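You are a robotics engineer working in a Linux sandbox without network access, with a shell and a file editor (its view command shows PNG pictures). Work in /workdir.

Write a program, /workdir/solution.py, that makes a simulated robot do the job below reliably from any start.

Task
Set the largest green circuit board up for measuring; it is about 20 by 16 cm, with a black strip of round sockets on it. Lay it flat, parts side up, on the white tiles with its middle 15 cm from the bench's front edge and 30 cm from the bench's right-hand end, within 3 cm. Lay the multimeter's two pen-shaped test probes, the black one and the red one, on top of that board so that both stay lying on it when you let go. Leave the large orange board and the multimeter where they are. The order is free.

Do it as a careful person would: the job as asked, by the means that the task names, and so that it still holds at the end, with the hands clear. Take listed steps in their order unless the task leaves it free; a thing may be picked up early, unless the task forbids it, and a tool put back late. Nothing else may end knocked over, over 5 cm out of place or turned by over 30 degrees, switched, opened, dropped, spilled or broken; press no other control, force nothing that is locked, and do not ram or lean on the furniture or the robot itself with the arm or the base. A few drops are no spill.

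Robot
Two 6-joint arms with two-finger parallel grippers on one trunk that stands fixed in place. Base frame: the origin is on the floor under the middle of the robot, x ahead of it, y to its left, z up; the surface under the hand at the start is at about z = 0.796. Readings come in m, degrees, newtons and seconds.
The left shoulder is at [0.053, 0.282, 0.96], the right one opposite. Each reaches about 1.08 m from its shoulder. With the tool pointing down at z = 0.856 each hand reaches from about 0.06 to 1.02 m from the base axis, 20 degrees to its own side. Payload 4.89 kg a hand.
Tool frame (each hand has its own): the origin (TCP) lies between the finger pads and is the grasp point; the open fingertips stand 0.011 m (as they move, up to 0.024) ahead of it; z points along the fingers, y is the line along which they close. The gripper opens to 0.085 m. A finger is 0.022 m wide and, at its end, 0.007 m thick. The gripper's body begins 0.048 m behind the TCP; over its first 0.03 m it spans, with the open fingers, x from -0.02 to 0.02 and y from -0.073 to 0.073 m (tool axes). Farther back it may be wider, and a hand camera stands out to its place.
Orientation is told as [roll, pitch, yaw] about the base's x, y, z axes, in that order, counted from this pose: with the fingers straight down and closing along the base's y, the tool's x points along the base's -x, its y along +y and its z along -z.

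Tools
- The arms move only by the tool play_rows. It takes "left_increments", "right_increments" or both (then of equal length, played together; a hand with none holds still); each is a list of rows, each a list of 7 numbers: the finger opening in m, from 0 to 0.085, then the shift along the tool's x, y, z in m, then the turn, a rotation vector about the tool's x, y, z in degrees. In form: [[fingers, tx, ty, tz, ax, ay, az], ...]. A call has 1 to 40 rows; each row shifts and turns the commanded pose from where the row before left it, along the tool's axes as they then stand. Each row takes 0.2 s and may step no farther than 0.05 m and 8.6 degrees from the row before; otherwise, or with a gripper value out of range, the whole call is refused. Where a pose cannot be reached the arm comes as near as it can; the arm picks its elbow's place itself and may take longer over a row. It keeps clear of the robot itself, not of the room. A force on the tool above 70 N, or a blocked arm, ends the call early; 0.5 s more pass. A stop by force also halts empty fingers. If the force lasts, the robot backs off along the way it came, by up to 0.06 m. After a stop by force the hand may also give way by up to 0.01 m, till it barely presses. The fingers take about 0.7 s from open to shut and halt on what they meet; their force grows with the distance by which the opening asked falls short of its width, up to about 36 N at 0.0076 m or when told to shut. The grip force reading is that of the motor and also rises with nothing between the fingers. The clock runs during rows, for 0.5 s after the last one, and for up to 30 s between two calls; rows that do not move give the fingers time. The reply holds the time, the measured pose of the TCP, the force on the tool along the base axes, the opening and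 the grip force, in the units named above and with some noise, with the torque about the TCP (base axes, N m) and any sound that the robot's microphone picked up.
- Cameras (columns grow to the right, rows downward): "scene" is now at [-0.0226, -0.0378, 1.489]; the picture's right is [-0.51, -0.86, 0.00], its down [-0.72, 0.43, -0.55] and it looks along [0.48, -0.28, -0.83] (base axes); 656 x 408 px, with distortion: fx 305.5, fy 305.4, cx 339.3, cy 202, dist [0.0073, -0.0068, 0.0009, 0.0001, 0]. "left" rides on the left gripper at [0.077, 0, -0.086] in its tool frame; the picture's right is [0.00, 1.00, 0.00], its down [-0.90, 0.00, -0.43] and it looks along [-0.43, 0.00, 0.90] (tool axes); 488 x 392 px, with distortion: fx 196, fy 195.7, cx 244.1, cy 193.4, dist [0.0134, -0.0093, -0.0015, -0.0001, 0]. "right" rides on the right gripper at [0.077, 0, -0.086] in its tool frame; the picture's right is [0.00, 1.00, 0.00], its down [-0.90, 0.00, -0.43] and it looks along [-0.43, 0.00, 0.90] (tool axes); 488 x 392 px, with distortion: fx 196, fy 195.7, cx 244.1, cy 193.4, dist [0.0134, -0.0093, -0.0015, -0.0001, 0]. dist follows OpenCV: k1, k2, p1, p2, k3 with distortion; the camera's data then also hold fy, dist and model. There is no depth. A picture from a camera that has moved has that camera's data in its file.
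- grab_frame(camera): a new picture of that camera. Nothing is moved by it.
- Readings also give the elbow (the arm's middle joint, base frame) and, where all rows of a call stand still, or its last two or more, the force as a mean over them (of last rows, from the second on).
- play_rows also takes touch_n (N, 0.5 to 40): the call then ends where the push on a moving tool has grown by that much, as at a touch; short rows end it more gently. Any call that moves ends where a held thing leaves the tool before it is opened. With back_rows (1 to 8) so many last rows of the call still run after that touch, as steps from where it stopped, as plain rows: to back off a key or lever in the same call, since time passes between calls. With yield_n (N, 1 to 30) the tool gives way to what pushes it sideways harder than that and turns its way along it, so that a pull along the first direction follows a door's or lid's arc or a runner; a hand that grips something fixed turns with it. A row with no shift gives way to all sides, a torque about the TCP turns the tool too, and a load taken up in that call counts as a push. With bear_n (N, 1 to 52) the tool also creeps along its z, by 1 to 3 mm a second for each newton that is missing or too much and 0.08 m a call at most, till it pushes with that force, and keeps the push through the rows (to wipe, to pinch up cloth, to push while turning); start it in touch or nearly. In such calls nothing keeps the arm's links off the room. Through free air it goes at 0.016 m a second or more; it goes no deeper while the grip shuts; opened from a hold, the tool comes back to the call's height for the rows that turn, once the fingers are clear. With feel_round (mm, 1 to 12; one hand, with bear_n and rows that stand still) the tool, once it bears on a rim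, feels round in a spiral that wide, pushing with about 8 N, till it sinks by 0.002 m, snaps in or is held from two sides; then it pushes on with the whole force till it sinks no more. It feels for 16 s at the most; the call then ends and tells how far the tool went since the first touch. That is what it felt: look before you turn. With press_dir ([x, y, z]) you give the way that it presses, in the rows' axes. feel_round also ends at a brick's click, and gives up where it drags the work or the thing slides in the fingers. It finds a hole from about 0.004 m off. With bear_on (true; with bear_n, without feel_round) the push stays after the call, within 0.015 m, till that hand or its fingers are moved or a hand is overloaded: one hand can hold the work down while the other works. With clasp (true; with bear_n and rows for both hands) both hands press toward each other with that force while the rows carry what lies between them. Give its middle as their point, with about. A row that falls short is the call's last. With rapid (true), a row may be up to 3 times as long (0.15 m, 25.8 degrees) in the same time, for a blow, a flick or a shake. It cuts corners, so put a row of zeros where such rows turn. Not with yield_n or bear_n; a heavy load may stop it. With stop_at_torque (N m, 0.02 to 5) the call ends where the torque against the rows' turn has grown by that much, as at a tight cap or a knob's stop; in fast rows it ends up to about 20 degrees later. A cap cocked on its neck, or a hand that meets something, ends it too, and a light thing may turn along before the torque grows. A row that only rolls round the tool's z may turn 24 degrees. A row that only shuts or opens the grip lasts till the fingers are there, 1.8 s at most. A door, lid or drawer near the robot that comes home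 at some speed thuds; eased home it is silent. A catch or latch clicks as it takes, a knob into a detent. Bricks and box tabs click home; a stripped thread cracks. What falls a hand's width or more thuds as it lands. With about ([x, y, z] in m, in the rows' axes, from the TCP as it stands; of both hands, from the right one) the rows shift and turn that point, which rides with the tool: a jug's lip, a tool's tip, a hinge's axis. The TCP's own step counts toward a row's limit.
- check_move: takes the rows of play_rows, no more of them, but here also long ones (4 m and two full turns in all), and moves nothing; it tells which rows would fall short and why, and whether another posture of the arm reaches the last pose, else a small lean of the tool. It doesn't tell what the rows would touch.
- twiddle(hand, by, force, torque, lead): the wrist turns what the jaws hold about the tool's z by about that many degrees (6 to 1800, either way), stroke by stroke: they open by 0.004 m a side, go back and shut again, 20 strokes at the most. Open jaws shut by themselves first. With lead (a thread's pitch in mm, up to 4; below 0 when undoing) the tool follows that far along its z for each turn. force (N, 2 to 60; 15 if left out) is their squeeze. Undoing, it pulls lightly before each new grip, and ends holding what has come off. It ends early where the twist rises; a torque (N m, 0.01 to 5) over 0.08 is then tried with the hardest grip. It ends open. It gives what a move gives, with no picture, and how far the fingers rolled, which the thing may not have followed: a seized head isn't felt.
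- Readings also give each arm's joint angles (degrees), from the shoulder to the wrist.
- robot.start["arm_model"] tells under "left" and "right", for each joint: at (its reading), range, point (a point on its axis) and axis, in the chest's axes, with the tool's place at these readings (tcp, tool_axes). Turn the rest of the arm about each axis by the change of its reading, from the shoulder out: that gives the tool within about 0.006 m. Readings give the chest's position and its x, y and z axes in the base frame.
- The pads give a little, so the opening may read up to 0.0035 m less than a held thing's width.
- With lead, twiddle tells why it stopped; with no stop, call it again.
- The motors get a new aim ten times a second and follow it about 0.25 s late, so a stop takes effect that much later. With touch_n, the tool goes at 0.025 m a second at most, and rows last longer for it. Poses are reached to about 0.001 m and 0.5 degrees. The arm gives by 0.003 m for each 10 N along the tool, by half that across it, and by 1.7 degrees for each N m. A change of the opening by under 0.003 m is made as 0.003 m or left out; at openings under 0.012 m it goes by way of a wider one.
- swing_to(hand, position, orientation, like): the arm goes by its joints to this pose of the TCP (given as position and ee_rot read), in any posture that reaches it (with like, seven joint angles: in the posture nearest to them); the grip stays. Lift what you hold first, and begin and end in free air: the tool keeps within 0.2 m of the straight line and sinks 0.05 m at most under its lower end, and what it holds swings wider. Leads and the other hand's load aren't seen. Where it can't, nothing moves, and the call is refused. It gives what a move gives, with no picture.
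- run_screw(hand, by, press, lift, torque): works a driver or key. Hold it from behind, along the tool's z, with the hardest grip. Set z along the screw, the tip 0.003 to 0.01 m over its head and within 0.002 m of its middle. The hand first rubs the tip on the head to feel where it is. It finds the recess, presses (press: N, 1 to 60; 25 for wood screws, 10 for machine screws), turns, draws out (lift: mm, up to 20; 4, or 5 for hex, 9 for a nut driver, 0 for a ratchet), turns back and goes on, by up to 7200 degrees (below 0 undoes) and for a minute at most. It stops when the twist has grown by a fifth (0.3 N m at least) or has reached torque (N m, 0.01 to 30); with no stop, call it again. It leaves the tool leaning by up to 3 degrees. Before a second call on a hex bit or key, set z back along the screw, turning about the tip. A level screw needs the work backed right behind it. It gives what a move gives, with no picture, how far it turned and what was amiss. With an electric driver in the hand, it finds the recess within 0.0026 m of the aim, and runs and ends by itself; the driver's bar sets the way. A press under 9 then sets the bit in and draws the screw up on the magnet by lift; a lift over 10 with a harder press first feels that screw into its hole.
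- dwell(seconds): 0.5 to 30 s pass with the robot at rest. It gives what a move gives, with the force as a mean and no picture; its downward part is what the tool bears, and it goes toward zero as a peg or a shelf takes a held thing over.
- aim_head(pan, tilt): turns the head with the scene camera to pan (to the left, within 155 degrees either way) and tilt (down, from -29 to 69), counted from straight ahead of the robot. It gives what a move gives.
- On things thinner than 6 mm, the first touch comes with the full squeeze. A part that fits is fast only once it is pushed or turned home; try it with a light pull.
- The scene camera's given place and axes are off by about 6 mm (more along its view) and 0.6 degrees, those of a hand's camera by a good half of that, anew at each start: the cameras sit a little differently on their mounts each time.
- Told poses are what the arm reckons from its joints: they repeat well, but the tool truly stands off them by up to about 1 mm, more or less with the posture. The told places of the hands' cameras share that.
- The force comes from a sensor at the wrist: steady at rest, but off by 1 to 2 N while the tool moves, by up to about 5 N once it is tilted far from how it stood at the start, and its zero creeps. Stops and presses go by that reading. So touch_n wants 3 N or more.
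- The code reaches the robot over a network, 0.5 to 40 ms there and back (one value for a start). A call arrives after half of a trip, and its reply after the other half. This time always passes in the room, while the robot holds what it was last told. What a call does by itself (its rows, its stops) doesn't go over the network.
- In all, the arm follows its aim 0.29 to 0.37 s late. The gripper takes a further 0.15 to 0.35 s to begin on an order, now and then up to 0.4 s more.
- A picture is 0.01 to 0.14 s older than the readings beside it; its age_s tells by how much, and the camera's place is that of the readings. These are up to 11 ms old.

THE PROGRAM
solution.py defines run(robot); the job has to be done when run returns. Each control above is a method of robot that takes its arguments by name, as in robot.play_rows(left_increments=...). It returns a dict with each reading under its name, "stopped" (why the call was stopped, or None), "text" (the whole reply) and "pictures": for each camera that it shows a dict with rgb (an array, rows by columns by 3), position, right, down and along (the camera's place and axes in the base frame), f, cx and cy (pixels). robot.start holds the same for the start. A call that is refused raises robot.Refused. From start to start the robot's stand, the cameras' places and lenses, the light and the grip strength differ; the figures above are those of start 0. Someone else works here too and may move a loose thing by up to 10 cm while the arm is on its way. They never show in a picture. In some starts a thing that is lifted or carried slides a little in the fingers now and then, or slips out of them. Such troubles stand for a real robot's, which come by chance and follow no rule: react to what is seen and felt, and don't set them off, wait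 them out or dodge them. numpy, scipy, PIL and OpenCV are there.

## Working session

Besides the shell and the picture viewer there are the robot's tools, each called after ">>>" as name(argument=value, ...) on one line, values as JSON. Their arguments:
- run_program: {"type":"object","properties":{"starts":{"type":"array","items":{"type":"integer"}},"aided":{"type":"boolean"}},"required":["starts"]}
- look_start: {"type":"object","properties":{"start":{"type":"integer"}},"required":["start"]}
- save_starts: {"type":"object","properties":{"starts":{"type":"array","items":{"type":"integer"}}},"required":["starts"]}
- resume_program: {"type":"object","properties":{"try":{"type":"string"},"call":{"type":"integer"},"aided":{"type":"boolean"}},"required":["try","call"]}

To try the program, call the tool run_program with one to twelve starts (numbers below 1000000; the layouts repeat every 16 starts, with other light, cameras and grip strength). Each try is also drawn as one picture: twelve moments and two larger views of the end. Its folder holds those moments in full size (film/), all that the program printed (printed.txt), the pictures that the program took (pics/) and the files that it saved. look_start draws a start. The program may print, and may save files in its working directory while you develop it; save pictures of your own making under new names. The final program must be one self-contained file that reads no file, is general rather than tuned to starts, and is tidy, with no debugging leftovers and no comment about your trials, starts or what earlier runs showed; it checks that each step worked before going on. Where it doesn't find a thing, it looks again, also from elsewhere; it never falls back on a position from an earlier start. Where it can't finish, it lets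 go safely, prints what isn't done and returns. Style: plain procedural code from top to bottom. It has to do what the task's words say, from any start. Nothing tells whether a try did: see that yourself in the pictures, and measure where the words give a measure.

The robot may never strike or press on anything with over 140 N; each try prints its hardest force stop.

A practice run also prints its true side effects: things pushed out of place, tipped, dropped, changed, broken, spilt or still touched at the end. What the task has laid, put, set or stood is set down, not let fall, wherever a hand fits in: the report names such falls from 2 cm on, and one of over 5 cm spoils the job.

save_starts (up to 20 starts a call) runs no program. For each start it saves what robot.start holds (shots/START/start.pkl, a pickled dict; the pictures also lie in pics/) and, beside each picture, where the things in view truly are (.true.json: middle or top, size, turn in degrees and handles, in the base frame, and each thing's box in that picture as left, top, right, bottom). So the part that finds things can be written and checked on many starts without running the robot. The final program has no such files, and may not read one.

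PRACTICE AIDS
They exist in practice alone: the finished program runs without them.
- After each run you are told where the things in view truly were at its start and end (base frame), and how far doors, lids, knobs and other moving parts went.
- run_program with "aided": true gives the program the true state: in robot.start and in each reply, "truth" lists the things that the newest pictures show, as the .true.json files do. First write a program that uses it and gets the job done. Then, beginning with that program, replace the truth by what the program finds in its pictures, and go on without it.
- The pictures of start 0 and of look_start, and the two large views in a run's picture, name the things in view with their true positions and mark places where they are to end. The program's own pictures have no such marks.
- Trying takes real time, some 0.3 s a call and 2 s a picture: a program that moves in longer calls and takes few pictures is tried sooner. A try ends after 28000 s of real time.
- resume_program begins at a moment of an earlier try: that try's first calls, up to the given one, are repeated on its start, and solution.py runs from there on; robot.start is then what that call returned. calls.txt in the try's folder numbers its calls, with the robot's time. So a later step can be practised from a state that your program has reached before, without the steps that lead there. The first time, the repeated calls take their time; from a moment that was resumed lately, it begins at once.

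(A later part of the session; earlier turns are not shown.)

>>> run_program(starts=[2000,2001,2002,2003,2004,2005,2006,2007,2008,2009,2010,2011], aided=false)

```text
start 2000: the program ran to its end; ended at 151 s after 94 calls; force stops 0; side effects: none; picture: runs/023_start2000/film.png
truly, at the start (base frame, m): green main board middle [0.95, -0.02, 0.834], turned -93.0 degrees; tiled bench top [0.838, 0.305, 0.796], turned -90.0 degrees; black test probe middle [0.683, 0.051, 0.802], turned 91.0 degrees; red test probe middle [0.719, 0.036, 0.802], turned 87.0 degrees; black test lead middle [0.688, -0.258, 0.799]; blue test lead middle [0.715, -0.263, 0.799]; multimeter range dial middle [0.813, -0.353, 0.838], turned to 0.0 degrees (shut -120.0, open 80.0); multimeter zero knob middle [0.837, -0.396, 0.838], turned to -60.0 degrees (shut -90.0, open 90.0); green multimeter middle [0.851, -0.37, 0.819], turned -96.0 degrees; solder spool middle [0.921, -0.196, 0.822], turned -65.0 degrees; desoldering pump plunger middle [0.939, -0.311, 0.817], slid to -0.0 (shut 0.0, open 0.085); black and yellow screwdriver middle [1.008, -0.243, 0.811], turned -3.0 degrees; red long-nose pliers middle [1.017, -0.263, 0.805], turned -14.0 degrees
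truly, at the end (base frame, m): green main board middle [0.55, -0.135, 0.805], turned -90.0 degrees; tiled bench top [0.838, 0.305, 0.796], turned -90.0 degrees; black test probe middle [0.56, -0.089, 0.805], turned 111.0 degrees; red test probe middle [0.599, -0.107, 0.805], turned 97.0 degrees; soldering iron cord middle [0.723, 0.502, 0.805]; black test lead middle [0.682, -0.306, 0.799]; blue test lead middle [0.704, -0.317, 0.799]; blue rag middle [0.779, 0.48, 0.81], its own corners [[0.81, 0.542, 0.797], [0.895, 0.424, 0.817], [0.792, 0.455, 0.834], [0.676, 0.586, 0.8]], 27% lying open; multimeter range dial middle [0.813, -0.353, 0.838], turned to 0.0 degrees (shut -120.0, open 80.0); multimeter zero knob middle [0.837, -0.396, 0.838], turned to -60.0 degrees (shut -90.0, open 90.0); phone middle [0.578, -0.888, 0.849], turned -31.0 degrees; green multimeter middle [0.851, -0.37, 0.819], turned -96.0 degrees
truly, parts that move: multimeter range dial turns from -120 (shut) to 80 (open) degrees: 0 at the start, 0 to 0 on the way, 0 at the end; multimeter zero knob turns from -90 (shut) to 90 (open) degrees: -60 at the start, -60 to -60 on the way, -60 at the end; desoldering pump plunger slides from 0 (shut) to 85 (open) mm: -0 at the start, -0 to -0 on the way, -0 at the end; round remote key slides from 0 (shut) to 1 (open) mm: -0 at the start, -0 to -0 on the way, -0 at the end; red long-nose pliers handle turns from 0 (shut) to 18 (open) degrees: 18 at the start, 18 to 18 on the way, 18 at the end; blue remote key slides from 0 (shut) to 1 (open) mm: -0 at the start, -0 to -0 on the way, -0 at the end; yellow remote key slides from 0 (shut) to 1 (open) mm: -0 at the start, -0 to -0 on the way, -0 at the end; green remote key slides from 0 (shut) to 1 (open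) mm: -0 at the start, -0 to -0 on the way, -0 at the end
The board lies at its place with both probes on it.

start 2001: the program ran to its end; ended at 151 s after 94 calls; force stops 0; side effects: none; picture: runs/023_start2001/film.png
truly, at the start (base frame, m): green main board middle [1.0, 0.03, 0.834], turned -93.0 degrees; tiled bench top [0.888, 0.355, 0.796], turned -90.0 degrees; black test probe middle [0.733, 0.101, 0.802], turned 91.0 degrees; red test probe middle [0.769, 0.086, 0.802], turned 87.0 degrees; black test lead middle [0.738, -0.208, 0.799]; blue test lead middle [0.765, -0.213, 0.799]; soldering iron cord middle [0.773, 0.552, 0.805]; blue rag middle [0.829, 0.53, 0.81], its own corners [[0.86, 0.592, 0.797], [0.945, 0.474, 0.817], [0.842, 0.505, 0.834], [0.726, 0.636, 0.8]], 27% lying open; multimeter range dial middle [0.863, -0.303, 0.838], turned to 0.0 degrees (shut -120.0, open 80.0); cream power strip middle [0.909, 0.403, 0.813], turned -147.0 degrees; multimeter zero knob middle [0.887, -0.346, 0.838], turned to -60.0 degrees (shut -90.0, open 90.0); soldering iron plug middle [0.962, 0.433, 0.823], turned -147.0 degrees; green multimeter middle [0.901, -0.32, 0.819], turned -96.0 degrees
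truly, at the end (base frame, m): green main board middle [0.602, -0.082, 0.805], turned -90.0 degrees; tiled bench top [0.888, 0.355, 0.796], turned -90.0 degrees; black test probe middle [0.612, -0.036, 0.805], turned 112.0 degrees; red test probe middle [0.652, -0.054, 0.805], turned 97.0 degrees; phone middle [0.628, -0.838, 0.849], turned -31.0 degrees; soldering iron cord middle [0.773, 0.552, 0.805]; black test lead middle [0.729, -0.258, 0.8]; blue test lead middle [0.754, -0.264, 0.799]; blue rag middle [0.829, 0.53, 0.81], its own corners [[0.86, 0.592, 0.797], [0.945, 0.474, 0.817], [0.842, 0.505, 0.834], [0.726, 0.636, 0.8]], 27% lying open
truly, parts that move: multimeter range dial turns from -120 (shut) to 80 (open) degrees: 0 at the start, 0 to 0 on the way, 0 at the end; multimeter zero knob turns from -90 (shut) to 90 (open) degrees: -60 at the start, -60 to -60 on the way, -60 at the end; round remote key slides from 0 (shut) to 1 (open) mm: -0 at the start, -0 to -0 on the way, -0 at the end; red long-nose pliers handle turns from 0 (shut) to 18 (open) degrees: 18 at the start, 18 to 18 on the way, 18 at the end; blue remote key slides from 0 (shut) to 1 (open) mm: -0 at the start, -0 to -0 on the way, -0 at the end; yellow remote key slides from 0 (shut) to 1 (open) mm: -0 at the start, -0 to -0 on the way, -0 at the end; green remote key slides from 0 (shut) to 1 (open) mm: -0 at the start, -0 to -0 on the way, -0 at the end; desoldering pump plunger slides from 0 (shut) to 85 (open) mm: -0 at the start, -0 to -0 on the way, -0 at the end
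The board lies at its place with both probes on it.

start 2002: the program ran to its end; ended at 156 s after 94 calls; force stops 0; side effects: none; picture: runs/023_start2002/film.png
truly, at the start (base frame, m): green main board middle [0.95, 0.03, 0.834], turned -93.0 degrees; tiled bench top [0.838, 0.355, 0.796], turned -90.0 degrees; black test probe middle [0.683, 0.101, 0.802], turned 91.0 degrees; red test probe middle [0.719, 0.086, 0.802], turned 87.0 degrees; black test lead middle [0.688, -0.208, 0.799]; blue test lead middle [0.715, -0.213, 0.799]; multimeter range dial middle [0.813, -0.303, 0.838], turned to 0.0 degrees (shut -120.0, open 80.0); multimeter zero knob middle [0.837, -0.346, 0.838], turned to -60.0 degrees (shut -90.0, open 90.0); green multimeter middle [0.851, -0.32, 0.819], turned -96.0 degrees; solder spool middle [0.921, -0.146, 0.822], turned -65.0 degrees; desoldering pump plunger middle [0.939, -0.261, 0.817], slid to -0.0 (shut 0.0, open 0.085); cream power strip middle [0.859, 0.403, 0.813], turned -147.0 degrees; black and yellow screwdriver middle [1.008, -0.193, 0.811], turned -3.0 degrees
truly, at the end (base frame, m): green main board middle [0.556, -0.087, 0.805], turned -90.0 degrees; black test probe middle [0.565, -0.043, 0.805], turned 113.0 degrees; red test probe middle [0.605, -0.058, 0.805], turned 96.0 degrees; soldering iron cord middle [0.723, 0.552, 0.805]; phone middle [0.578, -0.838, 0.849], turned -31.0 degrees; black test lead middle [0.681, -0.26, 0.801]; blue rag middle [0.779, 0.53, 0.81], its own corners [[0.81, 0.592, 0.797], [0.895, 0.474, 0.817], [0.792, 0.505, 0.834], [0.676, 0.636, 0.8]], 27% lying open; blue test lead middle [0.702, -0.268, 0.799]; multimeter zero knob middle [0.837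, -0.346, 0.838], turned to -60.0 degrees (shut -90.0, open 90.0); multimeter range dial middle [0.813, -0.303, 0.838], turned to 0.0 degrees (shut -120.0, open 80.0)
truly, parts that move: multimeter range dial turns from -120 (shut) to 80 (open) degrees: 0 at the start, 0 to 0 on the way, 0 at the end; multimeter zero knob turns from -90 (shut) to 90 (open) degrees: -60 at the start, -60 to -60 on the way, -60 at the end; desoldering pump plunger slides from 0 (shut) to 85 (open) mm: -0 at the start, -0 to -0 on the way, -0 at the end; round remote key slides from 0 (shut) to 1 (open) mm: -0 at the start, -0 to -0 on the way, -0 at the end; red long-nose pliers handle turns from 0 (shut) to 18 (open) degrees: 18 at the start, 18 to 18 on the way, 18 at the end; blue remote key slides from 0 (shut) to 1 (open) mm: -0 at the start, -0 to -0 on the way, -0 at the end; yellow remote key slides from 0 (shut) to 1 (open) mm: -0 at the start, -0 to -0 on the way, -0 at the end; green remote key slides from 0 (shut) to 1 (open) mm: -0 at the start, -0 to -0 on the way, -0 at the end
The board lies at its place with both probes on it.

start 2003: the program ran to its end; ended at 152 s after 94 calls; force stops 0; side effects: none; picture: runs/023_start2003/film.png
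truly, at the start (base frame, m): green main board middle [0.95, -0.02, 0.834], turned -93.0 degrees; tiled bench top [0.838, 0.305, 0.796], turned -90.0 degrees; black test probe middle [0.683, 0.051, 0.802], turned 91.0 degrees; red test probe middle [0.719, 0.036, 0.802], turned 87.0 degrees; multimeter range dial middle [0.813, -0.353, 0.838], turned to 0.0 degrees (shut -120.0, open 80.0); black test lead middle [0.688, -0.258, 0.799]; blue test lead middle [0.715, -0.263, 0.799]; multimeter zero knob middle [0.837, -0.396, 0.838], turned to -60.0 degrees (shut -90.0, open 90.0); green multimeter middle [0.851, -0.37, 0.819], turned -96.0 degrees; desoldering pump plunger middle [0.939, -0.311, 0.817], slid to -0.0 (shut 0.0, open 0.085); solder spool middle [0.921, -0.196, 0.822], turned -65.0 degrees; black and yellow screwdriver middle [1.008, -0.243, 0.811], turned -3.0 degrees; red long-nose pliers middle [1.017, -0.263, 0.805], turned -14.0 degrees
truly, at the end (base frame, m): green main board middle [0.55, -0.134, 0.805], turned -90.0 degrees; tiled bench top [0.838, 0.305, 0.796], turned -90.0 degrees; black test probe middle [0.561, -0.088, 0.806], turned 110.0 degrees; red test probe middle [0.6, -0.105, 0.805], turned 97.0 degrees; soldering iron cord middle [0.723, 0.502, 0.805]; black test lead middle [0.681, -0.307, 0.8]; blue test lead middle [0.704, -0.317, 0.799]; blue rag middle [0.779, 0.48, 0.81], its own corners [[0.81, 0.542, 0.797], [0.895, 0.424, 0.817], [0.792, 0.455, 0.834], [0.676, 0.586, 0.8]], 27% lying open; multimeter range dial middle [0.813, -0.353, 0.838], turned to 0.0 degrees (shut -120.0, open 80.0); multimeter zero knob middle [0.837, -0.396, 0.838], turned to -60.0 degrees (shut -90.0, open 90.0); phone middle [0.578,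 -0.888, 0.849], turned -31.0 degrees; green multimeter middle [0.851, -0.37, 0.819], turned -96.0 degrees
truly, parts that move: multimeter range dial turns from -120 (shut) to 80 (open) degrees: 0 at the start, 0 to 0 on the way, 0 at the end; multimeter zero knob turns from -90 (shut) to 90 (open) degrees: -60 at the start, -60 to -60 on the way, -60 at the end; desoldering pump plunger slides from 0 (shut) to 85 (open) mm: -0 at the start, -0 to -0 on the way, -0 at the end; round remote key slides from 0 (shut) to 1 (open) mm: -0 at the start, -0 to -0 on the way, -0 at the end; red long-nose pliers handle turns from 0 (shut) to 18 (open) degrees: 18 at the start, 18 to 18 on the way, 18 at the end; blue remote key slides from 0 (shut) to 1 (open) mm: -0 at the start, -0 to -0 on the way, -0 at the end; yellow remote key slides from 0 (shut) to 1 (open) mm: -0 at the start, -0 to -0 on the way, -0 at the end; green remote key slides from 0 (shut) to 1 (open) mm: -0 at the start, -0 to -0 on the way, -0 at the end
The board lies at its place with both probes on it.

start 2004: the program ran to its end; ended at 151 s after 94 calls; force stops 0; side effects: none; picture: runs/023_start2004/film.png
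truly, at the start (base frame, m): green main board middle [1.0, 0.03, 0.834], turned -93.0 degrees; tiled bench top [0.888, 0.355, 0.796], turned -90.0 degrees; black test probe middle [0.733, 0.101, 0.802], turned 91.0 degrees; red test probe middle [0.769, 0.086, 0.802], turned 87.0 degrees; black test lead middle [0.738, -0.208, 0.799]; blue test lead middle [0.765, -0.213, 0.799]; multimeter range dial middle [0.863, -0.303, 0.838], turned to 0.0 degrees (shut -120.0, open 80.0)
truly, at the end (base frame, m): green main board middle [0.598, -0.083, 0.805], turned -90.0 degrees; tiled bench top [0.888, 0.355, 0.796], turned -90.0 degrees; black test probe middle [0.609, -0.037, 0.805], turned 110.0 degrees; red test probe middle [0.648, -0.056, 0.805], turned 97.0 degrees; phone middle [0.628, -0.838, 0.849], turned -31.0 degrees; soldering iron cord middle [0.773, 0.552, 0.805]; black test lead middle [0.731, -0.255, 0.799]; blue test lead middle [0.754, -0.268, 0.799]; blue rag middle [0.829, 0.53, 0.81], its own corners [[0.86, 0.592, 0.797], [0.945, 0.474, 0.817], [0.842, 0.505, 0.834], [0.726, 0.636, 0.8]], 27% lying open
truly, parts that move: multimeter range dial turns from -120 (shut) to 80 (open) degrees: 0 at the start, 0 to 0 on the way, 0 at the end; round remote key slides from 0 (shut) to 1 (open) mm: -0 at the start, -0 to -0 on the way, -0 at the end; red long-nose pliers handle turns from 0 (shut) to 18 (open) degrees: 18 at the start, 18 to 18 on the way, 18 at the end; blue remote key slides from 0 (shut) to 1 (open) mm: -0 at the start, -0 to -0 on the way, -0 at the end; yellow remote key slides from 0 (shut) to 1 (open) mm: -0 at the start, -0 to -0 on the way, -0 at the end; green remote key slides from 0 (shut) to 1 (open) mm: -0 at the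 start, -0 to -0 on the way, -0 at the end; red remote key slides from 0 (shut) to 1 (open) mm: -0 at the start, -0 to -0 on the way, -0 at the end; desoldering pump plunger slides from 0 (shut) to 85 (open) mm: -0 at the start, -0 to -0 on the way, -0 at the end
The board lies at its place with both probes on it.

start 2005: the program ran to its end; ended at 182 s after 117 calls; force stops 0; side effects: none; picture: runs/023_start2005/film.png
truly, at the start (base frame, m): green main board middle [0.95, 0.03, 0.834], turned -93.0 degrees; tiled bench top [0.838, 0.355, 0.796], turned -90.0 degrees; black test probe middle [0.683, 0.101, 0.802], turned 91.0 degrees; red test probe middle [0.719, 0.086, 0.802], turned 87.0 degrees; black test lead middle [0.688, -0.208, 0.799]; blue test lead middle [0.715, -0.213, 0.799]; multimeter range dial middle [0.813, -0.303, 0.838], turned to 0.0 degrees (shut -120.0, open 80.0); multimeter zero knob middle [0.837, -0.346, 0.838], turned to -60.0 degrees (shut -90.0, open 90.0); green multimeter middle [0.851, -0.32, 0.819], turned -96.0 degrees
truly, at the end (base frame, m): green main board middle [0.557, -0.091, 0.805], turned -90.0 degrees; tiled bench top [0.838, 0.355, 0.796], turned -90.0 degrees; black test probe middle [0.566, -0.045, 0.805], turned 113.0 degrees; red test probe middle [0.608, -0.062, 0.805], turned 97.0 degrees; soldering iron cord middle [0.723, 0.552, 0.805]; phone middle [0.578, -0.838, 0.849], turned -31.0 degrees; black test lead middle [0.68, -0.262, 0.801]; blue rag middle [0.779, 0.53, 0.81], its own corners [[0.81, 0.592, 0.797], [0.895, 0.474, 0.817], [0.792, 0.505, 0.834], [0.676, 0.636, 0.8]], 27% lying open; blue test lead middle [0.702, -0.269, 0.799]; multimeter zero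 knob middle [0.837, -0.346, 0.838], turned to -60.0 degrees (shut -90.0, open 90.0); multimeter range dial middle [0.813, -0.303, 0.838], turned to 0.0 degrees (shut -120.0, open 80.0)
truly, parts that move: multimeter range dial turns from -120 (shut) to 80 (open) degrees: 0 at the start, 0 to 0 on the way, 0 at the end; multimeter zero knob turns from -90 (shut) to 90 (open) degrees: -60 at the start, -60 to -60 on the way, -60 at the end; round remote key slides from 0 (shut) to 1 (open) mm: -0 at the start, -0 to -0 on the way, -0 at the end; red long-nose pliers handle turns from 0 (shut) to 18 (open) degrees: 18 at the start, 18 to 18 on the way, 18 at the end; blue remote key slides from 0 (shut) to 1 (open) mm: -0 at the start, -0 to -0 on the way, -0 at the end; yellow remote key slides from 0 (shut) to 1 (open) mm: -0 at the start, -0 to -0 on the way, -0 at the end; green remote key slides from 0 (shut) to 1 (open) mm: -0 at the start, -0 to -0 on the way, -0 at the end; desoldering pump plunger slides from 0 (shut) to 85 (open) mm: -0 at the start, -0 to -0 on the way, -0 at the end
The board lies at its place with both probes on it.

start 2006: the program ran to its end; ended at 152 s after 94 calls; force stops 0; side effects: none; picture: runs/023_start2006/film.png
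truly, at the start (base frame, m): green main board middle [0.95, -0.02, 0.834], turned -93.0 degrees; tiled bench top [0.838, 0.305, 0.796], turned -90.0 degrees; black test probe middle [0.683, 0.051, 0.802], turned 91.0 degrees; red test probe middle [0.719, 0.036, 0.802], turned 87.0 degrees; black test lead middle [0.688, -0.258, 0.799]; blue test lead middle [0.715, -0.263, 0.799]; multimeter range dial middle [0.813, -0.353, 0.838], turned to 0.0 degrees (shut -120.0, open 80.0); multimeter zero knob middle [0.837, -0.396, 0.838], turned to -60.0 degrees (shut -90.0, open 90.0); green multimeter middle [0.851, -0.37, 0.819], turned -96.0 degrees
truly, at the end (base frame, m): green main board middle [0.551, -0.137, 0.805], turned -90.0 degrees; black test probe middle [0.56, -0.091, 0.805], turned 110.0 degrees; red test probe middle [0.599, -0.11, 0.805], turned 98.0 degrees; soldering iron cord middle [0.723, 0.502, 0.805]; black test lead middle [0.681, -0.307, 0.8]; blue test lead middle [0.704, -0.319, 0.799]; blue rag middle [0.779, 0.48, 0.81], its own corners [[0.81, 0.542, 0.797], [0.895, 0.424, 0.817], [0.792, 0.455, 0.834], [0.676, 0.586, 0.8]], 27% lying open; multimeter range dial middle [0.813, -0.353, 0.838], turned to 0.0 degrees (shut -120.0, open 80.0); multimeter zero knob middle [0.837, -0.396, 0.838], turned to -60.0 degrees (shut -90.0, open 90.0); phone middle [0.578, -0.888, 0.849], turned -31.0 degrees; green multimeter middle [0.851, -0.37, 0.819], turned -96.0 degrees
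truly, parts that move: multimeter range dial turns from -120 (shut) to 80 (open) degrees: 0 at the start, 0 to 0 on the way, 0 at the end; multimeter zero knob turns from -90 (shut) to 90 (open) degrees: -60 at the start, -60 to -60 on the way, -60 at the end; round remote key slides from 0 (shut) to 1 (open) mm: -0 at the start, -0 to -0 on the way, -0 at the end; red long-nose pliers handle turns from 0 (shut) to 18 (open) degrees: 18 at the start, 18 to 18 on the way, 18 at the end; blue remote key slides from 0 (shut) to 1 (open) mm: -0 at the start, -0 to -0 on the way, -0 at the end; yellow remote key slides from 0 (shut) to 1 (open) mm: -0 at the start, -0 to -0 on the way, -0 at the end; green remote key slides from 0 (shut) to 1 (open) mm: -0 at the start, -0 to -0 on the way, -0 at the end; red remote key slides from 0 (shut) to 1 (open) mm: -0 at the start, -0 to -0 on the way, -0 at the end
The board lies at its place with both probes on it.

start 2007: the program ran to its end; ended at 154 s after 94 calls; force stops 0; side effects: none; picture: runs/023_start2007/film.png
truly, at the start (base frame, m): green main board middle [1.0, 0.03, 0.834], turned -93.0 degrees; tiled bench top [0.888, 0.355, 0.796], turned -90.0 degrees; black test probe middle [0.733, 0.101, 0.802], turned 91.0 degrees; red test probe middle [0.769, 0.086, 0.802], turned 87.0 degrees; black test lead middle [0.738, -0.208, 0.799]; blue test lead middle [0.765, -0.213, 0.799]; multimeter range dial middle [0.863, -0.303, 0.838], turned to 0.0 degrees (shut -120.0, open 80.0); multimeter zero knob middle [0.887, -0.346, 0.838], turned to -60.0 degrees (shut -90.0, open 90.0); green multimeter middle [0.901, -0.32, 0.819], turned -96.0 degrees; soldering iron cord middle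 [0.773, 0.552, 0.805]; blue rag middle [0.829, 0.53, 0.81], its own corners [[0.86, 0.592, 0.797], [0.945, 0.474, 0.817], [0.842, 0.505, 0.834], [0.726, 0.636, 0.8]], 27% lying open; cream power strip middle [0.909, 0.403, 0.813], turned -147.0 degrees; solder spool middle [0.971, -0.146, 0.822], turned -65.0 degrees; desoldering pump plunger middle [0.989, -0.261, 0.817], slid to -0.0 (shut 0.0, open 0.085); soldering iron plug middle [0.962, 0.433, 0.823], turned -147.0 degrees; black and yellow screwdriver middle [1.058, -0.193, 0.811], turned -3.0 degrees
truly, at the end (base frame, m): green main board middle [0.603, -0.087, 0.805], turned -90.0 degrees; black test probe middle [0.611, -0.042, 0.805], turned 113.0 degrees; red test probe middle [0.652, -0.059, 0.805], turned 97.0 degrees; phone middle [0.628, -0.838, 0.849], turned -31.0 degrees; soldering iron cord middle [0.773, 0.552, 0.805]; black test lead middle [0.73, -0.26, 0.801]; blue test lead middle [0.752, -0.267, 0.799]; blue rag middle [0.829, 0.53, 0.81], its own corners [[0.86, 0.592, 0.797], [0.945, 0.474, 0.817], [0.842, 0.505, 0.834], [0.726, 0.636, 0.8]], 27% lying open
truly, parts that move: multimeter range dial turns from -120 (shut) to 80 (open) degrees: 0 at the start, 0 to 0 on the way, 0 at the end; multimeter zero knob turns from -90 (shut) to 90 (open) degrees: -60 at the start, -60 to -60 on the way, -60 at the end; desoldering pump plunger slides from 0 (shut) to 85 (open) mm: -0 at the start, -0 to -0 on the way, -0 at the end; round remote key slides from 0 (shut) to 1 (open) mm: -0 at the start, -0 to -0 on the way, -0 at the end; red long-nose pliers handle turns from 0 (shut) to 18 (open) degrees: 18 at the start, 18 to 18 on the way, 18 at the end; blue remote key slides from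 0 (shut) to 1 (open) mm: -0 at the start, -0 to -0 on the way, -0 at the end; yellow remote key slides from 0 (shut) to 1 (open) mm: -0 at the start, -0 to -0 on the way, -0 at the end; green remote key slides from 0 (shut) to 1 (open) mm: -0 at the start, -0 to -0 on the way, -0 at the end
The board lies at its place with both probes on it.

start 2008: the program ran to its end; ended at 186 s after 117 calls; force stops 0; side effects: none; picture: runs/023_start2008/film.png
truly, at the start (base frame, m): green main board middle [0.95, 0.03, 0.834], turned -93.0 degrees; tiled bench top [0.838, 0.355, 0.796], turned -90.0 degrees; black test probe middle [0.683, 0.101, 0.802], turned 91.0 degrees; red test probe middle [0.719, 0.086, 0.802], turned 87.0 degrees; black test lead middle [0.688, -0.208, 0.799]; blue test lead middle [0.715, -0.213, 0.799]; multimeter range dial middle [0.813, -0.303, 0.838], turned to 0.0 degrees (shut -120.0, open 80.0); multimeter zero knob middle [0.837, -0.346, 0.838], turned to -60.0 degrees (shut -90.0, open 90.0); green multimeter middle [0.851, -0.32, 0.819], turned -96.0 degrees
truly, at the end (base frame, m): green main board middle [0.555, -0.096, 0.805], turned -89.0 degrees; tiled bench top [0.838, 0.355, 0.796], turned -90.0 degrees; black test probe middle [0.564, -0.052, 0.805], turned 116.0 degrees; red test probe middle [0.606, -0.069, 0.805], turned 98.0 degrees; soldering iron cord middle [0.723, 0.552, 0.805]; phone middle [0.578, -0.838, 0.849], turned -31.0 degrees; black test lead middle [0.681, -0.264, 0.801]; blue rag middle [0.779, 0.53, 0.81], its own corners [[0.81, 0.592, 0.797], [0.895, 0.474, 0.817], [0.792, 0.505, 0.834], [0.676, 0.636, 0.8]], 27% lying open; blue test lead middle [0.703,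 -0.274, 0.799]; multimeter zero knob middle [0.837, -0.346, 0.838], turned to -60.0 degrees (shut -90.0, open 90.0); multimeter range dial middle [0.813, -0.303, 0.838], turned to 0.0 degrees (shut -120.0, open 80.0)
truly, parts that move: multimeter range dial turns from -120 (shut) to 80 (open) degrees: 0 at the start, 0 to 0 on the way, 0 at the end; multimeter zero knob turns from -90 (shut) to 90 (open) degrees: -60 at the start, -60 to -60 on the way, -60 at the end; round remote key slides from 0 (shut) to 1 (open) mm: -0 at the start, -0 to -0 on the way, -0 at the end; red long-nose pliers handle turns from 0 (shut) to 18 (open) degrees: 18 at the start, 18 to 18 on the way, 18 at the end; blue remote key slides from 0 (shut) to 1 (open) mm: -0 at the start, -0 to -0 on the way, -0 at the end; yellow remote key slides from 0 (shut) to 1 (open) mm: -0 at the start, -0 to -0 on the way, -0 at the end; green remote key slides from 0 (shut) to 1 (open) mm: -0 at the start, -0 to -0 on the way, -0 at the end; desoldering pump plunger slides from 0 (shut) to 85 (open) mm: -0 at the start, -0 to -0 on the way, -0 at the end
The board lies at its place with both probes on it.

start 2009: the program ran to its end; ended at 157 s after 94 calls; force stops 0; side effects: none; picture: runs/023_start2009/film.png
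truly, at the start (base frame, m): green main board middle [0.95, -0.02, 0.834], turned -93.0 degrees; tiled bench top [0.838, 0.305, 0.796], turned -90.0 degrees; black test probe middle [0.683, 0.051, 0.802], turned 91.0 degrees; red test probe middle [0.719, 0.036, 0.802], turned 87.0 degrees; black test lead middle [0.688, -0.258, 0.799]; blue test lead middle [0.715, -0.263, 0.799]; multimeter range dial middle [0.813, -0.353, 0.838], turned to 0.0 degrees (shut -120.0, open 80.0); multimeter zero knob middle [0.837, -0.396, 0.838], turned to -60.0 degrees (shut -90.0, open 90.0); green multimeter middle [0.851, -0.37, 0.819], turned -96.0 degrees; solder spool middle [0.921, -0.196, 0.822], turned -65.0 degrees; cream power strip middle [0.859, 0.353, 0.813], turned -147.0 degrees; desoldering pump plunger middle [0.939, -0.311, 0.817], slid to -0.0 (shut 0.0, open 0.085); black and yellow screwdriver middle [1.008, -0.243, 0.811], turned -3.0 degrees; soldering iron cord middle [0.723, 0.502, 0.805]; blue rag middle [0.779, 0.48, 0.81], its own corners [[0.81, 0.542, 0.797], [0.895, 0.424, 0.817], [0.792, 0.455, 0.834], [0.676, 0.586, 0.8]], 27% lying open; soldering iron plug middle [0.912, 0.383, 0.823], turned -147.0 degrees
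truly, at the end (base frame, m): green main board middle [0.548, -0.138, 0.805], turned -89.0 degrees; tiled bench top [0.838, 0.305, 0.796], turned -90.0 degrees; black test probe middle [0.558, -0.092, 0.805], turned 111.0 degrees; red test probe middle [0.598, -0.112, 0.806], turned 97.0 degrees; soldering iron cord middle [0.723, 0.502, 0.805]; black test lead middle [0.681, -0.307, 0.799]; blue test lead middle [0.703, -0.319, 0.799]; blue rag middle [0.779, 0.48, 0.81], its own corners [[0.81, 0.542, 0.797], [0.895, 0.424, 0.817], [0.792, 0.455, 0.834], [0.676, 0.586, 0.8]], 27% lying open; multimeter range dial middle [0.813, -0.353, 0.838], turned to 0.0 degrees (shut -120.0, open 80.0); multimeter zero knob middle [0.837, -0.396, 0.838], turned to -60.0 degrees (shut -90.0, open 90.0); phone middle [0.578, -0.888, 0.849], turned -31.0 degrees; green multimeter middle [0.851, -0.37, 0.819], turned -96.0 degrees
truly, parts that move: multimeter range dial turns from -120 (shut) to 80 (open) degrees: 0 at the start, 0 to 0 on the way, 0 at the end; multimeter zero knob turns from -90 (shut) to 90 (open) degrees: -60 at the start, -60 to -60 on the way, -60 at the end; desoldering pump plunger slides from 0 (shut) to 85 (open) mm: -0 at the start, -0 to -0 on the way, -0 at the end; round remote key slides from 0 (shut) to 1 (open) mm: -0 at the start, -0 to -0 on the way, -0 at the end; red long-nose pliers handle turns from 0 (shut) to 18 (open) degrees: 18 at the start, 18 to 18 on the way, 18 at the end; blue remote key slides from 0 (shut) to 1 (open) mm: -0 at the start, -0 to -0 on the way, -0 at the end; yellow remote key slides from 0 (shut) to 1 (open) mm: -0 at the start, -0 to -0 on the way, -0 at the end; green remote key slides from 0 (shut) to 1 (open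) mm: -0 at the start, -0 to -0 on the way, -0 at the end
The board lies at its place with both probes on it.

start 2010: the program ran to its end; ended at 152 s after 94 calls; force stops 0; side effects: none; picture: runs/023_start2010/film.png
truly, at the start (base frame, m): green main board middle [1.0, 0.03, 0.834], turned -93.0 degrees; tiled bench top [0.888, 0.355, 0.796], turned -90.0 degrees; black test probe middle [0.733, 0.101, 0.802], turned 91.0 degrees; red test probe middle [0.769, 0.086, 0.802], turned 87.0 degrees; black test lead middle [0.738, -0.208, 0.799]; blue test lead middle [0.765, -0.213, 0.799]; multimeter range dial middle [0.863, -0.303, 0.838], turned to 0.0 degrees (shut -120.0, open 80.0); multimeter zero knob middle [0.887, -0.346, 0.838], turned to -60.0 degrees (shut -90.0, open 90.0); green multimeter middle [0.901, -0.32, 0.819], turned -96.0 degrees; soldering iron cord middle [0.773, 0.552, 0.805]
truly, at the end (base frame, m): green main board middle [0.603, -0.089, 0.805], turned -90.0 degrees; tiled bench top [0.888, 0.355, 0.796], turned -90.0 degrees; black test probe middle [0.611, -0.043, 0.805], turned 112.0 degrees; red test probe middle [0.652, -0.062, 0.805], turned 97.0 degrees; phone middle [0.628, -0.838, 0.849], turned -31.0 degrees; soldering iron cord middle [0.773, 0.552, 0.805]; black test lead middle [0.729, -0.26, 0.8]; blue test lead middle [0.754, -0.268, 0.799]; blue rag middle [0.829, 0.53, 0.81], its own corners [[0.86, 0.592, 0.797], [0.945, 0.474, 0.817], [0.842, 0.505, 0.834], [0.726, 0.636, 0.8]], 27% lying open
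truly, parts that move: multimeter range dial turns from -120 (shut) to 80 (open) degrees: 0 at the start, 0 to 0 on the way, 0 at the end; multimeter zero knob turns from -90 (shut) to 90 (open) degrees: -60 at the start, -60 to -60 on the way, -60 at the end; round remote key slides from 0 (shut) to 1 (open) mm: -0 at the start, -0 to -0 on the way, -0 at the end; red long-nose pliers handle turns from 0 (shut) to 18 (open) degrees: 18 at the start, 18 to 18 on the way, 18 at the end; blue remote key slides from 0 (shut) to 1 (open) mm: -0 at the start, -0 to -0 on the way, -0 at the end; yellow remote key slides from 0 (shut) to 1 (open) mm: -0 at the start, -0 to -0 on the way, -0 at the end; green remote key slides from 0 (shut) to 1 (open) mm: -0 at the start, -0 to -0 on the way, -0 at the end; desoldering pump plunger slides from 0 (shut) to 85 (open) mm: -0 at the start, -0 to -0 on the way, -0 at the end
The board lies at its place with both probes on it.

start 2011: the program ran to its end; ended at 153 s after 94 calls; force stops 0; side effects: none; picture: runs/023_start2011/film.png
truly, at the start (base frame, m): green main board middle [0.95, 0.03, 0.834], turned -93.0 degrees; tiled bench top [0.838, 0.355, 0.796], turned -90.0 degrees; black test probe middle [0.683, 0.101, 0.802], turned 91.0 degrees; red test probe middle [0.719, 0.086, 0.802], turned 87.0 degrees; black test lead middle [0.688, -0.208, 0.799]; blue test lead middle [0.715, -0.213, 0.799]; multimeter range dial middle [0.813, -0.303, 0.838], turned to 0.0 degrees (shut -120.0, open 80.0); soldering iron cord middle [0.723, 0.552, 0.805]; blue rag middle [0.779, 0.53, 0.81], its own corners [[0.81, 0.592, 0.797], [0.895, 0.474, 0.817], [0.792, 0.505, 0.834], [0.676, 0.636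, 0.8]], 27% lying open; cream power strip middle [0.859, 0.403, 0.813], turned -147.0 degrees; multimeter zero knob middle [0.837, -0.346, 0.838], turned to -60.0 degrees (shut -90.0, open 90.0); green multimeter middle [0.851, -0.32, 0.819], turned -96.0 degrees; soldering iron plug middle [0.912, 0.433, 0.823], turned -147.0 degrees; solder spool middle [0.921, -0.146, 0.822], turned -65.0 degrees
truly, at the end (base frame, m): green main board middle [0.544, -0.092, 0.805], turned -90.0 degrees; tiled bench top [0.838, 0.355, 0.796], turned -90.0 degrees; black test probe middle [0.555, -0.044, 0.806], turned 111.0 degrees; red test probe middle [0.595, -0.065, 0.805], turned 98.0 degrees; soldering iron cord middle [0.723, 0.552, 0.805]; phone middle [0.578, -0.838, 0.849], turned -31.0 degrees; blue rag middle [0.779, 0.53, 0.81], its own corners [[0.81, 0.592, 0.797], [0.895, 0.474, 0.817], [0.792, 0.505, 0.834], [0.676, 0.636, 0.8]], 27% lying open; black test lead middle [0.68, -0.258, 0.799]; blue test lead middle [0.703, -0.27, 0.799]; multimeter zero knob middle [0.837, -0.346, 0.838], turned to -60.0 degrees (shut -90.0, open 90.0); multimeter range dial middle [0.813, -0.303, 0.838], turned to 0.0 degrees (shut -120.0, open 80.0)
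truly, parts that move: multimeter range dial turns from -120 (shut) to 80 (open) degrees: 0 at the start, 0 to 0 on the way, 0 at the end; multimeter zero knob turns from -90 (shut) to 90 (open) degrees: -60 at the start, -60 to -60 on the way, -60 at the end; round remote key slides from 0 (shut) to 1 (open) mm: -0 at the start, -0 to -0 on the way, -0 at the end; red long-nose pliers handle turns from 0 (shut) to 18 (open) degrees: 18 at the start, 18 to 18 on the way, 18 at the end; blue remote key slides from 0 (shut) to 1 (open) mm: -0 at the start, -0 to -0 on the way, -0 at the end; yellow remote key slides from 0 (shut) to 1 (open) mm: -0 at the start, -0 to -0 on the way, -0 at the end; green remote key slides from 0 (shut) to 1 (open) mm: -0 at the start, -0 to -0 on the way, -0 at the end; desoldering pump plunger slides from 0 (shut) to 85 (open) mm: -0 at the start, -0 to -0 on the way, -0 at the end
The board lies at its place with both probes on it.
```

```bash
cd /workdir && md5sum solution.py && for s in 2000 2005 2008; do echo == $s; ls runs/023_start$s runs/023_start$s/pics | tr '\n' ' ' | sed 's/[0-9]*_[a-z]*\.json//g' | tr -s ' '; echo; done; cut -c1-150 runs/023_start2005/calls.txt | head -130
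```

```text
580ab597290a3b09f8a39b683d243c30  solution.py
== 2000
runs/023_start2000: calls.txt film film.png pics printed.txt solution.py runs/023_start2000/pics: 000_left.png 000_right.png 000_scene.png 004_right.png 007_right.png 011_right.png 015_left.png 018_left.png 022_left.png 025_left.png 036_left.png 040_left.png 043_left.png 047_left.png 050_left.png 054_left.png 064_left.png 068_left.png 071_left.png 089_left.png 093_left.png 096_left.png 113_left.png 
== 2005
runs/023_start2005: calls.txt film film.png pics printed.txt solution.py runs/023_start2005/pics: 000_left.png 000_right.png 000_scene.png 004_right.png 007_right.png 011_right.png 015_left.png 018_left.png 022_left.png 025_left.png 036_left.png 040_left.png 046_left.png 050_left.png 053_left.png 064_left.png 068_left.png 071_left.png 075_left.png 078_left.png 082_left.png 092_left.png 096_left.png 099_left.png 117_left.png 121_left.png 124_left.png 140_left.png 
== 2008
runs/023_start2008: calls.txt film film.png pics printed.txt solution.py runs/023_start2008/pics: 000_left.png 000_right.png 000_scene.png 004_right.png 007_right.png 011_right.png 015_left.png 018_left.png 022_left.png 025_left.png 036_left.png 040_left.png 046_left.png 050_left.png 053_left.png 064_left.png 068_left.png 071_left.png 075_left.png 078_left.png 082_left.png 088_left.png 092_left.png 096_left.png 099_left.png 116_left.png 120_left.png 123_left.png 139_left.png 
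1 4.7 s play_rows
2 5.7 s dwell
3 5.7 s grab_frame
4 8.2 s play_rows
5 9.2 s dwell
6 9.2 s grab_frame
7 13.1 s play_rows
8 14.1 s dwell
9 14.1 s grab_frame
10 24.0 s play_rows
11 25.0 s dwell
12 25.0 s grab_frame
13 27.1 s play_rows
14 28.1 s dwell
15 28.2 s grab_frame
16 35.3 s play_rows
17 36.3 s dwell
18 36.3 s grab_frame
19 37.6 s play_rows
20 38.6 s dwell
21 38.6 s grab_frame
22 39.6 s play_rows
23 41.8 s play_rows
24 43.0 s play_rows
25 45.5 s play_rows
26 46.4 s play_rows
27 48.3 s play_rows
28 49.7 s play_rows
29 50.7 s dwell
30 50.7 s grab_frame
31 52.5 s play_rows
32 53.6 s dwell
33 53.6 s grab_frame
34 55.1 s dwell
35 57.2 s play_rows
36 59.0 s play_rows
37 60.0 s dwell
38 60.0 s grab_frame
39 66.5 s play_rows
40 67.5 s dwell
41 67.5 s grab_frame
42 68.8 s play_rows
43 69.9 s dwell
44 69.9 s grab_frame
45 70.8 s play_rows
46 72.8 s play_rows
47 74.1 s play_rows
48 76.6 s play_rows
49 77.4 s play_rows
50 79.3 s play_rows
51 80.8 s play_rows
52 81.8 s dwell
53 81.8 s grab_frame
54 83.5 s play_rows
55 84.5 s dwell
56 84.5 s grab_frame
57 86.3 s play_rows
58 87.3 s dwell
59 87.3 s grab_frame
60 89.2 s play_rows
61 90.2 s dwell
62 90.2 s grab_frame
63 92.2 s play_rows
64 93.2 s dwell
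65 93.2 s grab_frame
66 94.7 s play_rows
67 95.7 s dwell
68 95.7 s grab_frame
69 97.0 s play_rows
70 99.7 s play_rows
71 101.0 s play_rows
72 103.0 s play_rows
73 105.1 s play_rows
74 106.3 s play_rows
75 107.3 s dwell
76 107.3 s grab_frame
77 112.5 s play_rows
78 113.5 s dwell
79 113.5 s grab_frame
80 115.1 s play_rows
81 116.2 s dwell
82 116.2 s grab_frame
83 117.5 s play_rows
84 119.3 s play_rows
85 122.1 s play_rows
86 123.0 s play_rows
87 124.4 s play_rows
88 125.8 s play_rows
89 128.5 s play_rows
90 130.2 s play_rows
91 132.6 s play_rows
92 133.9 s play_rows
93 135.9 s play_rows
94 140.2 s play_rows
95 141.2 s dwell
96 141.2 s grab_frame
97 146.6 s play_rows
98 147.6 s dwell
99 147.6 s grab_frame
100 149.1 s play_rows
101 150.1 s dwell
102 150.1 s grab_frame
103 151.2 s play_rows
104 153.0 s play_rows
105 155.8 s play_rows
106 156.7 s play_rows
107 157.9 s play_rows
108 159.4 s play_rows
109 162.0 s play_rows
110 163.9 s play_rows
111 166.2 s play_rows
112 167.5 s play_rows
113 169.5 s play_rows
114 173.4 s play_rows
115 174.4 s dwell
116 174.4 s grab_frame
117 182.0 s play_rows
```

```bash
cd /workdir && cat > /tmp/mont.py <<'E'
import sys,glob,cv2,numpy as np,os
for s in sys.argv[1:]:
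    fs=sorted(f for f in glob.glob(f'runs/023_start{s}/pics/*.png') if 'scene' not in f and not os.path.basename(f).startswith('000'))
    ims=[]
    for f in fs:
        im=cv2.resize(cv2.imread(f),(305,245),interpolation=cv2.INTER_AREA)
        cv2.putText(im,os.path.basename(f)[:-4],(4,16),0,0.55,(0,0,255),2)
        ims.append(im)
    while len(ims)%6: ims.append(np.zeros_like(ims[0]))
    cv2.imwrite(f'/tmp/m{s}.png',np.vstack([np.hstack(ims[i:i+6]) for i in range(0,len(ims),6)]))
    print(s,len(fs))
E
python3 /tmp/mont.py 2005 2008
```

```text
2005 25
2008 26
```

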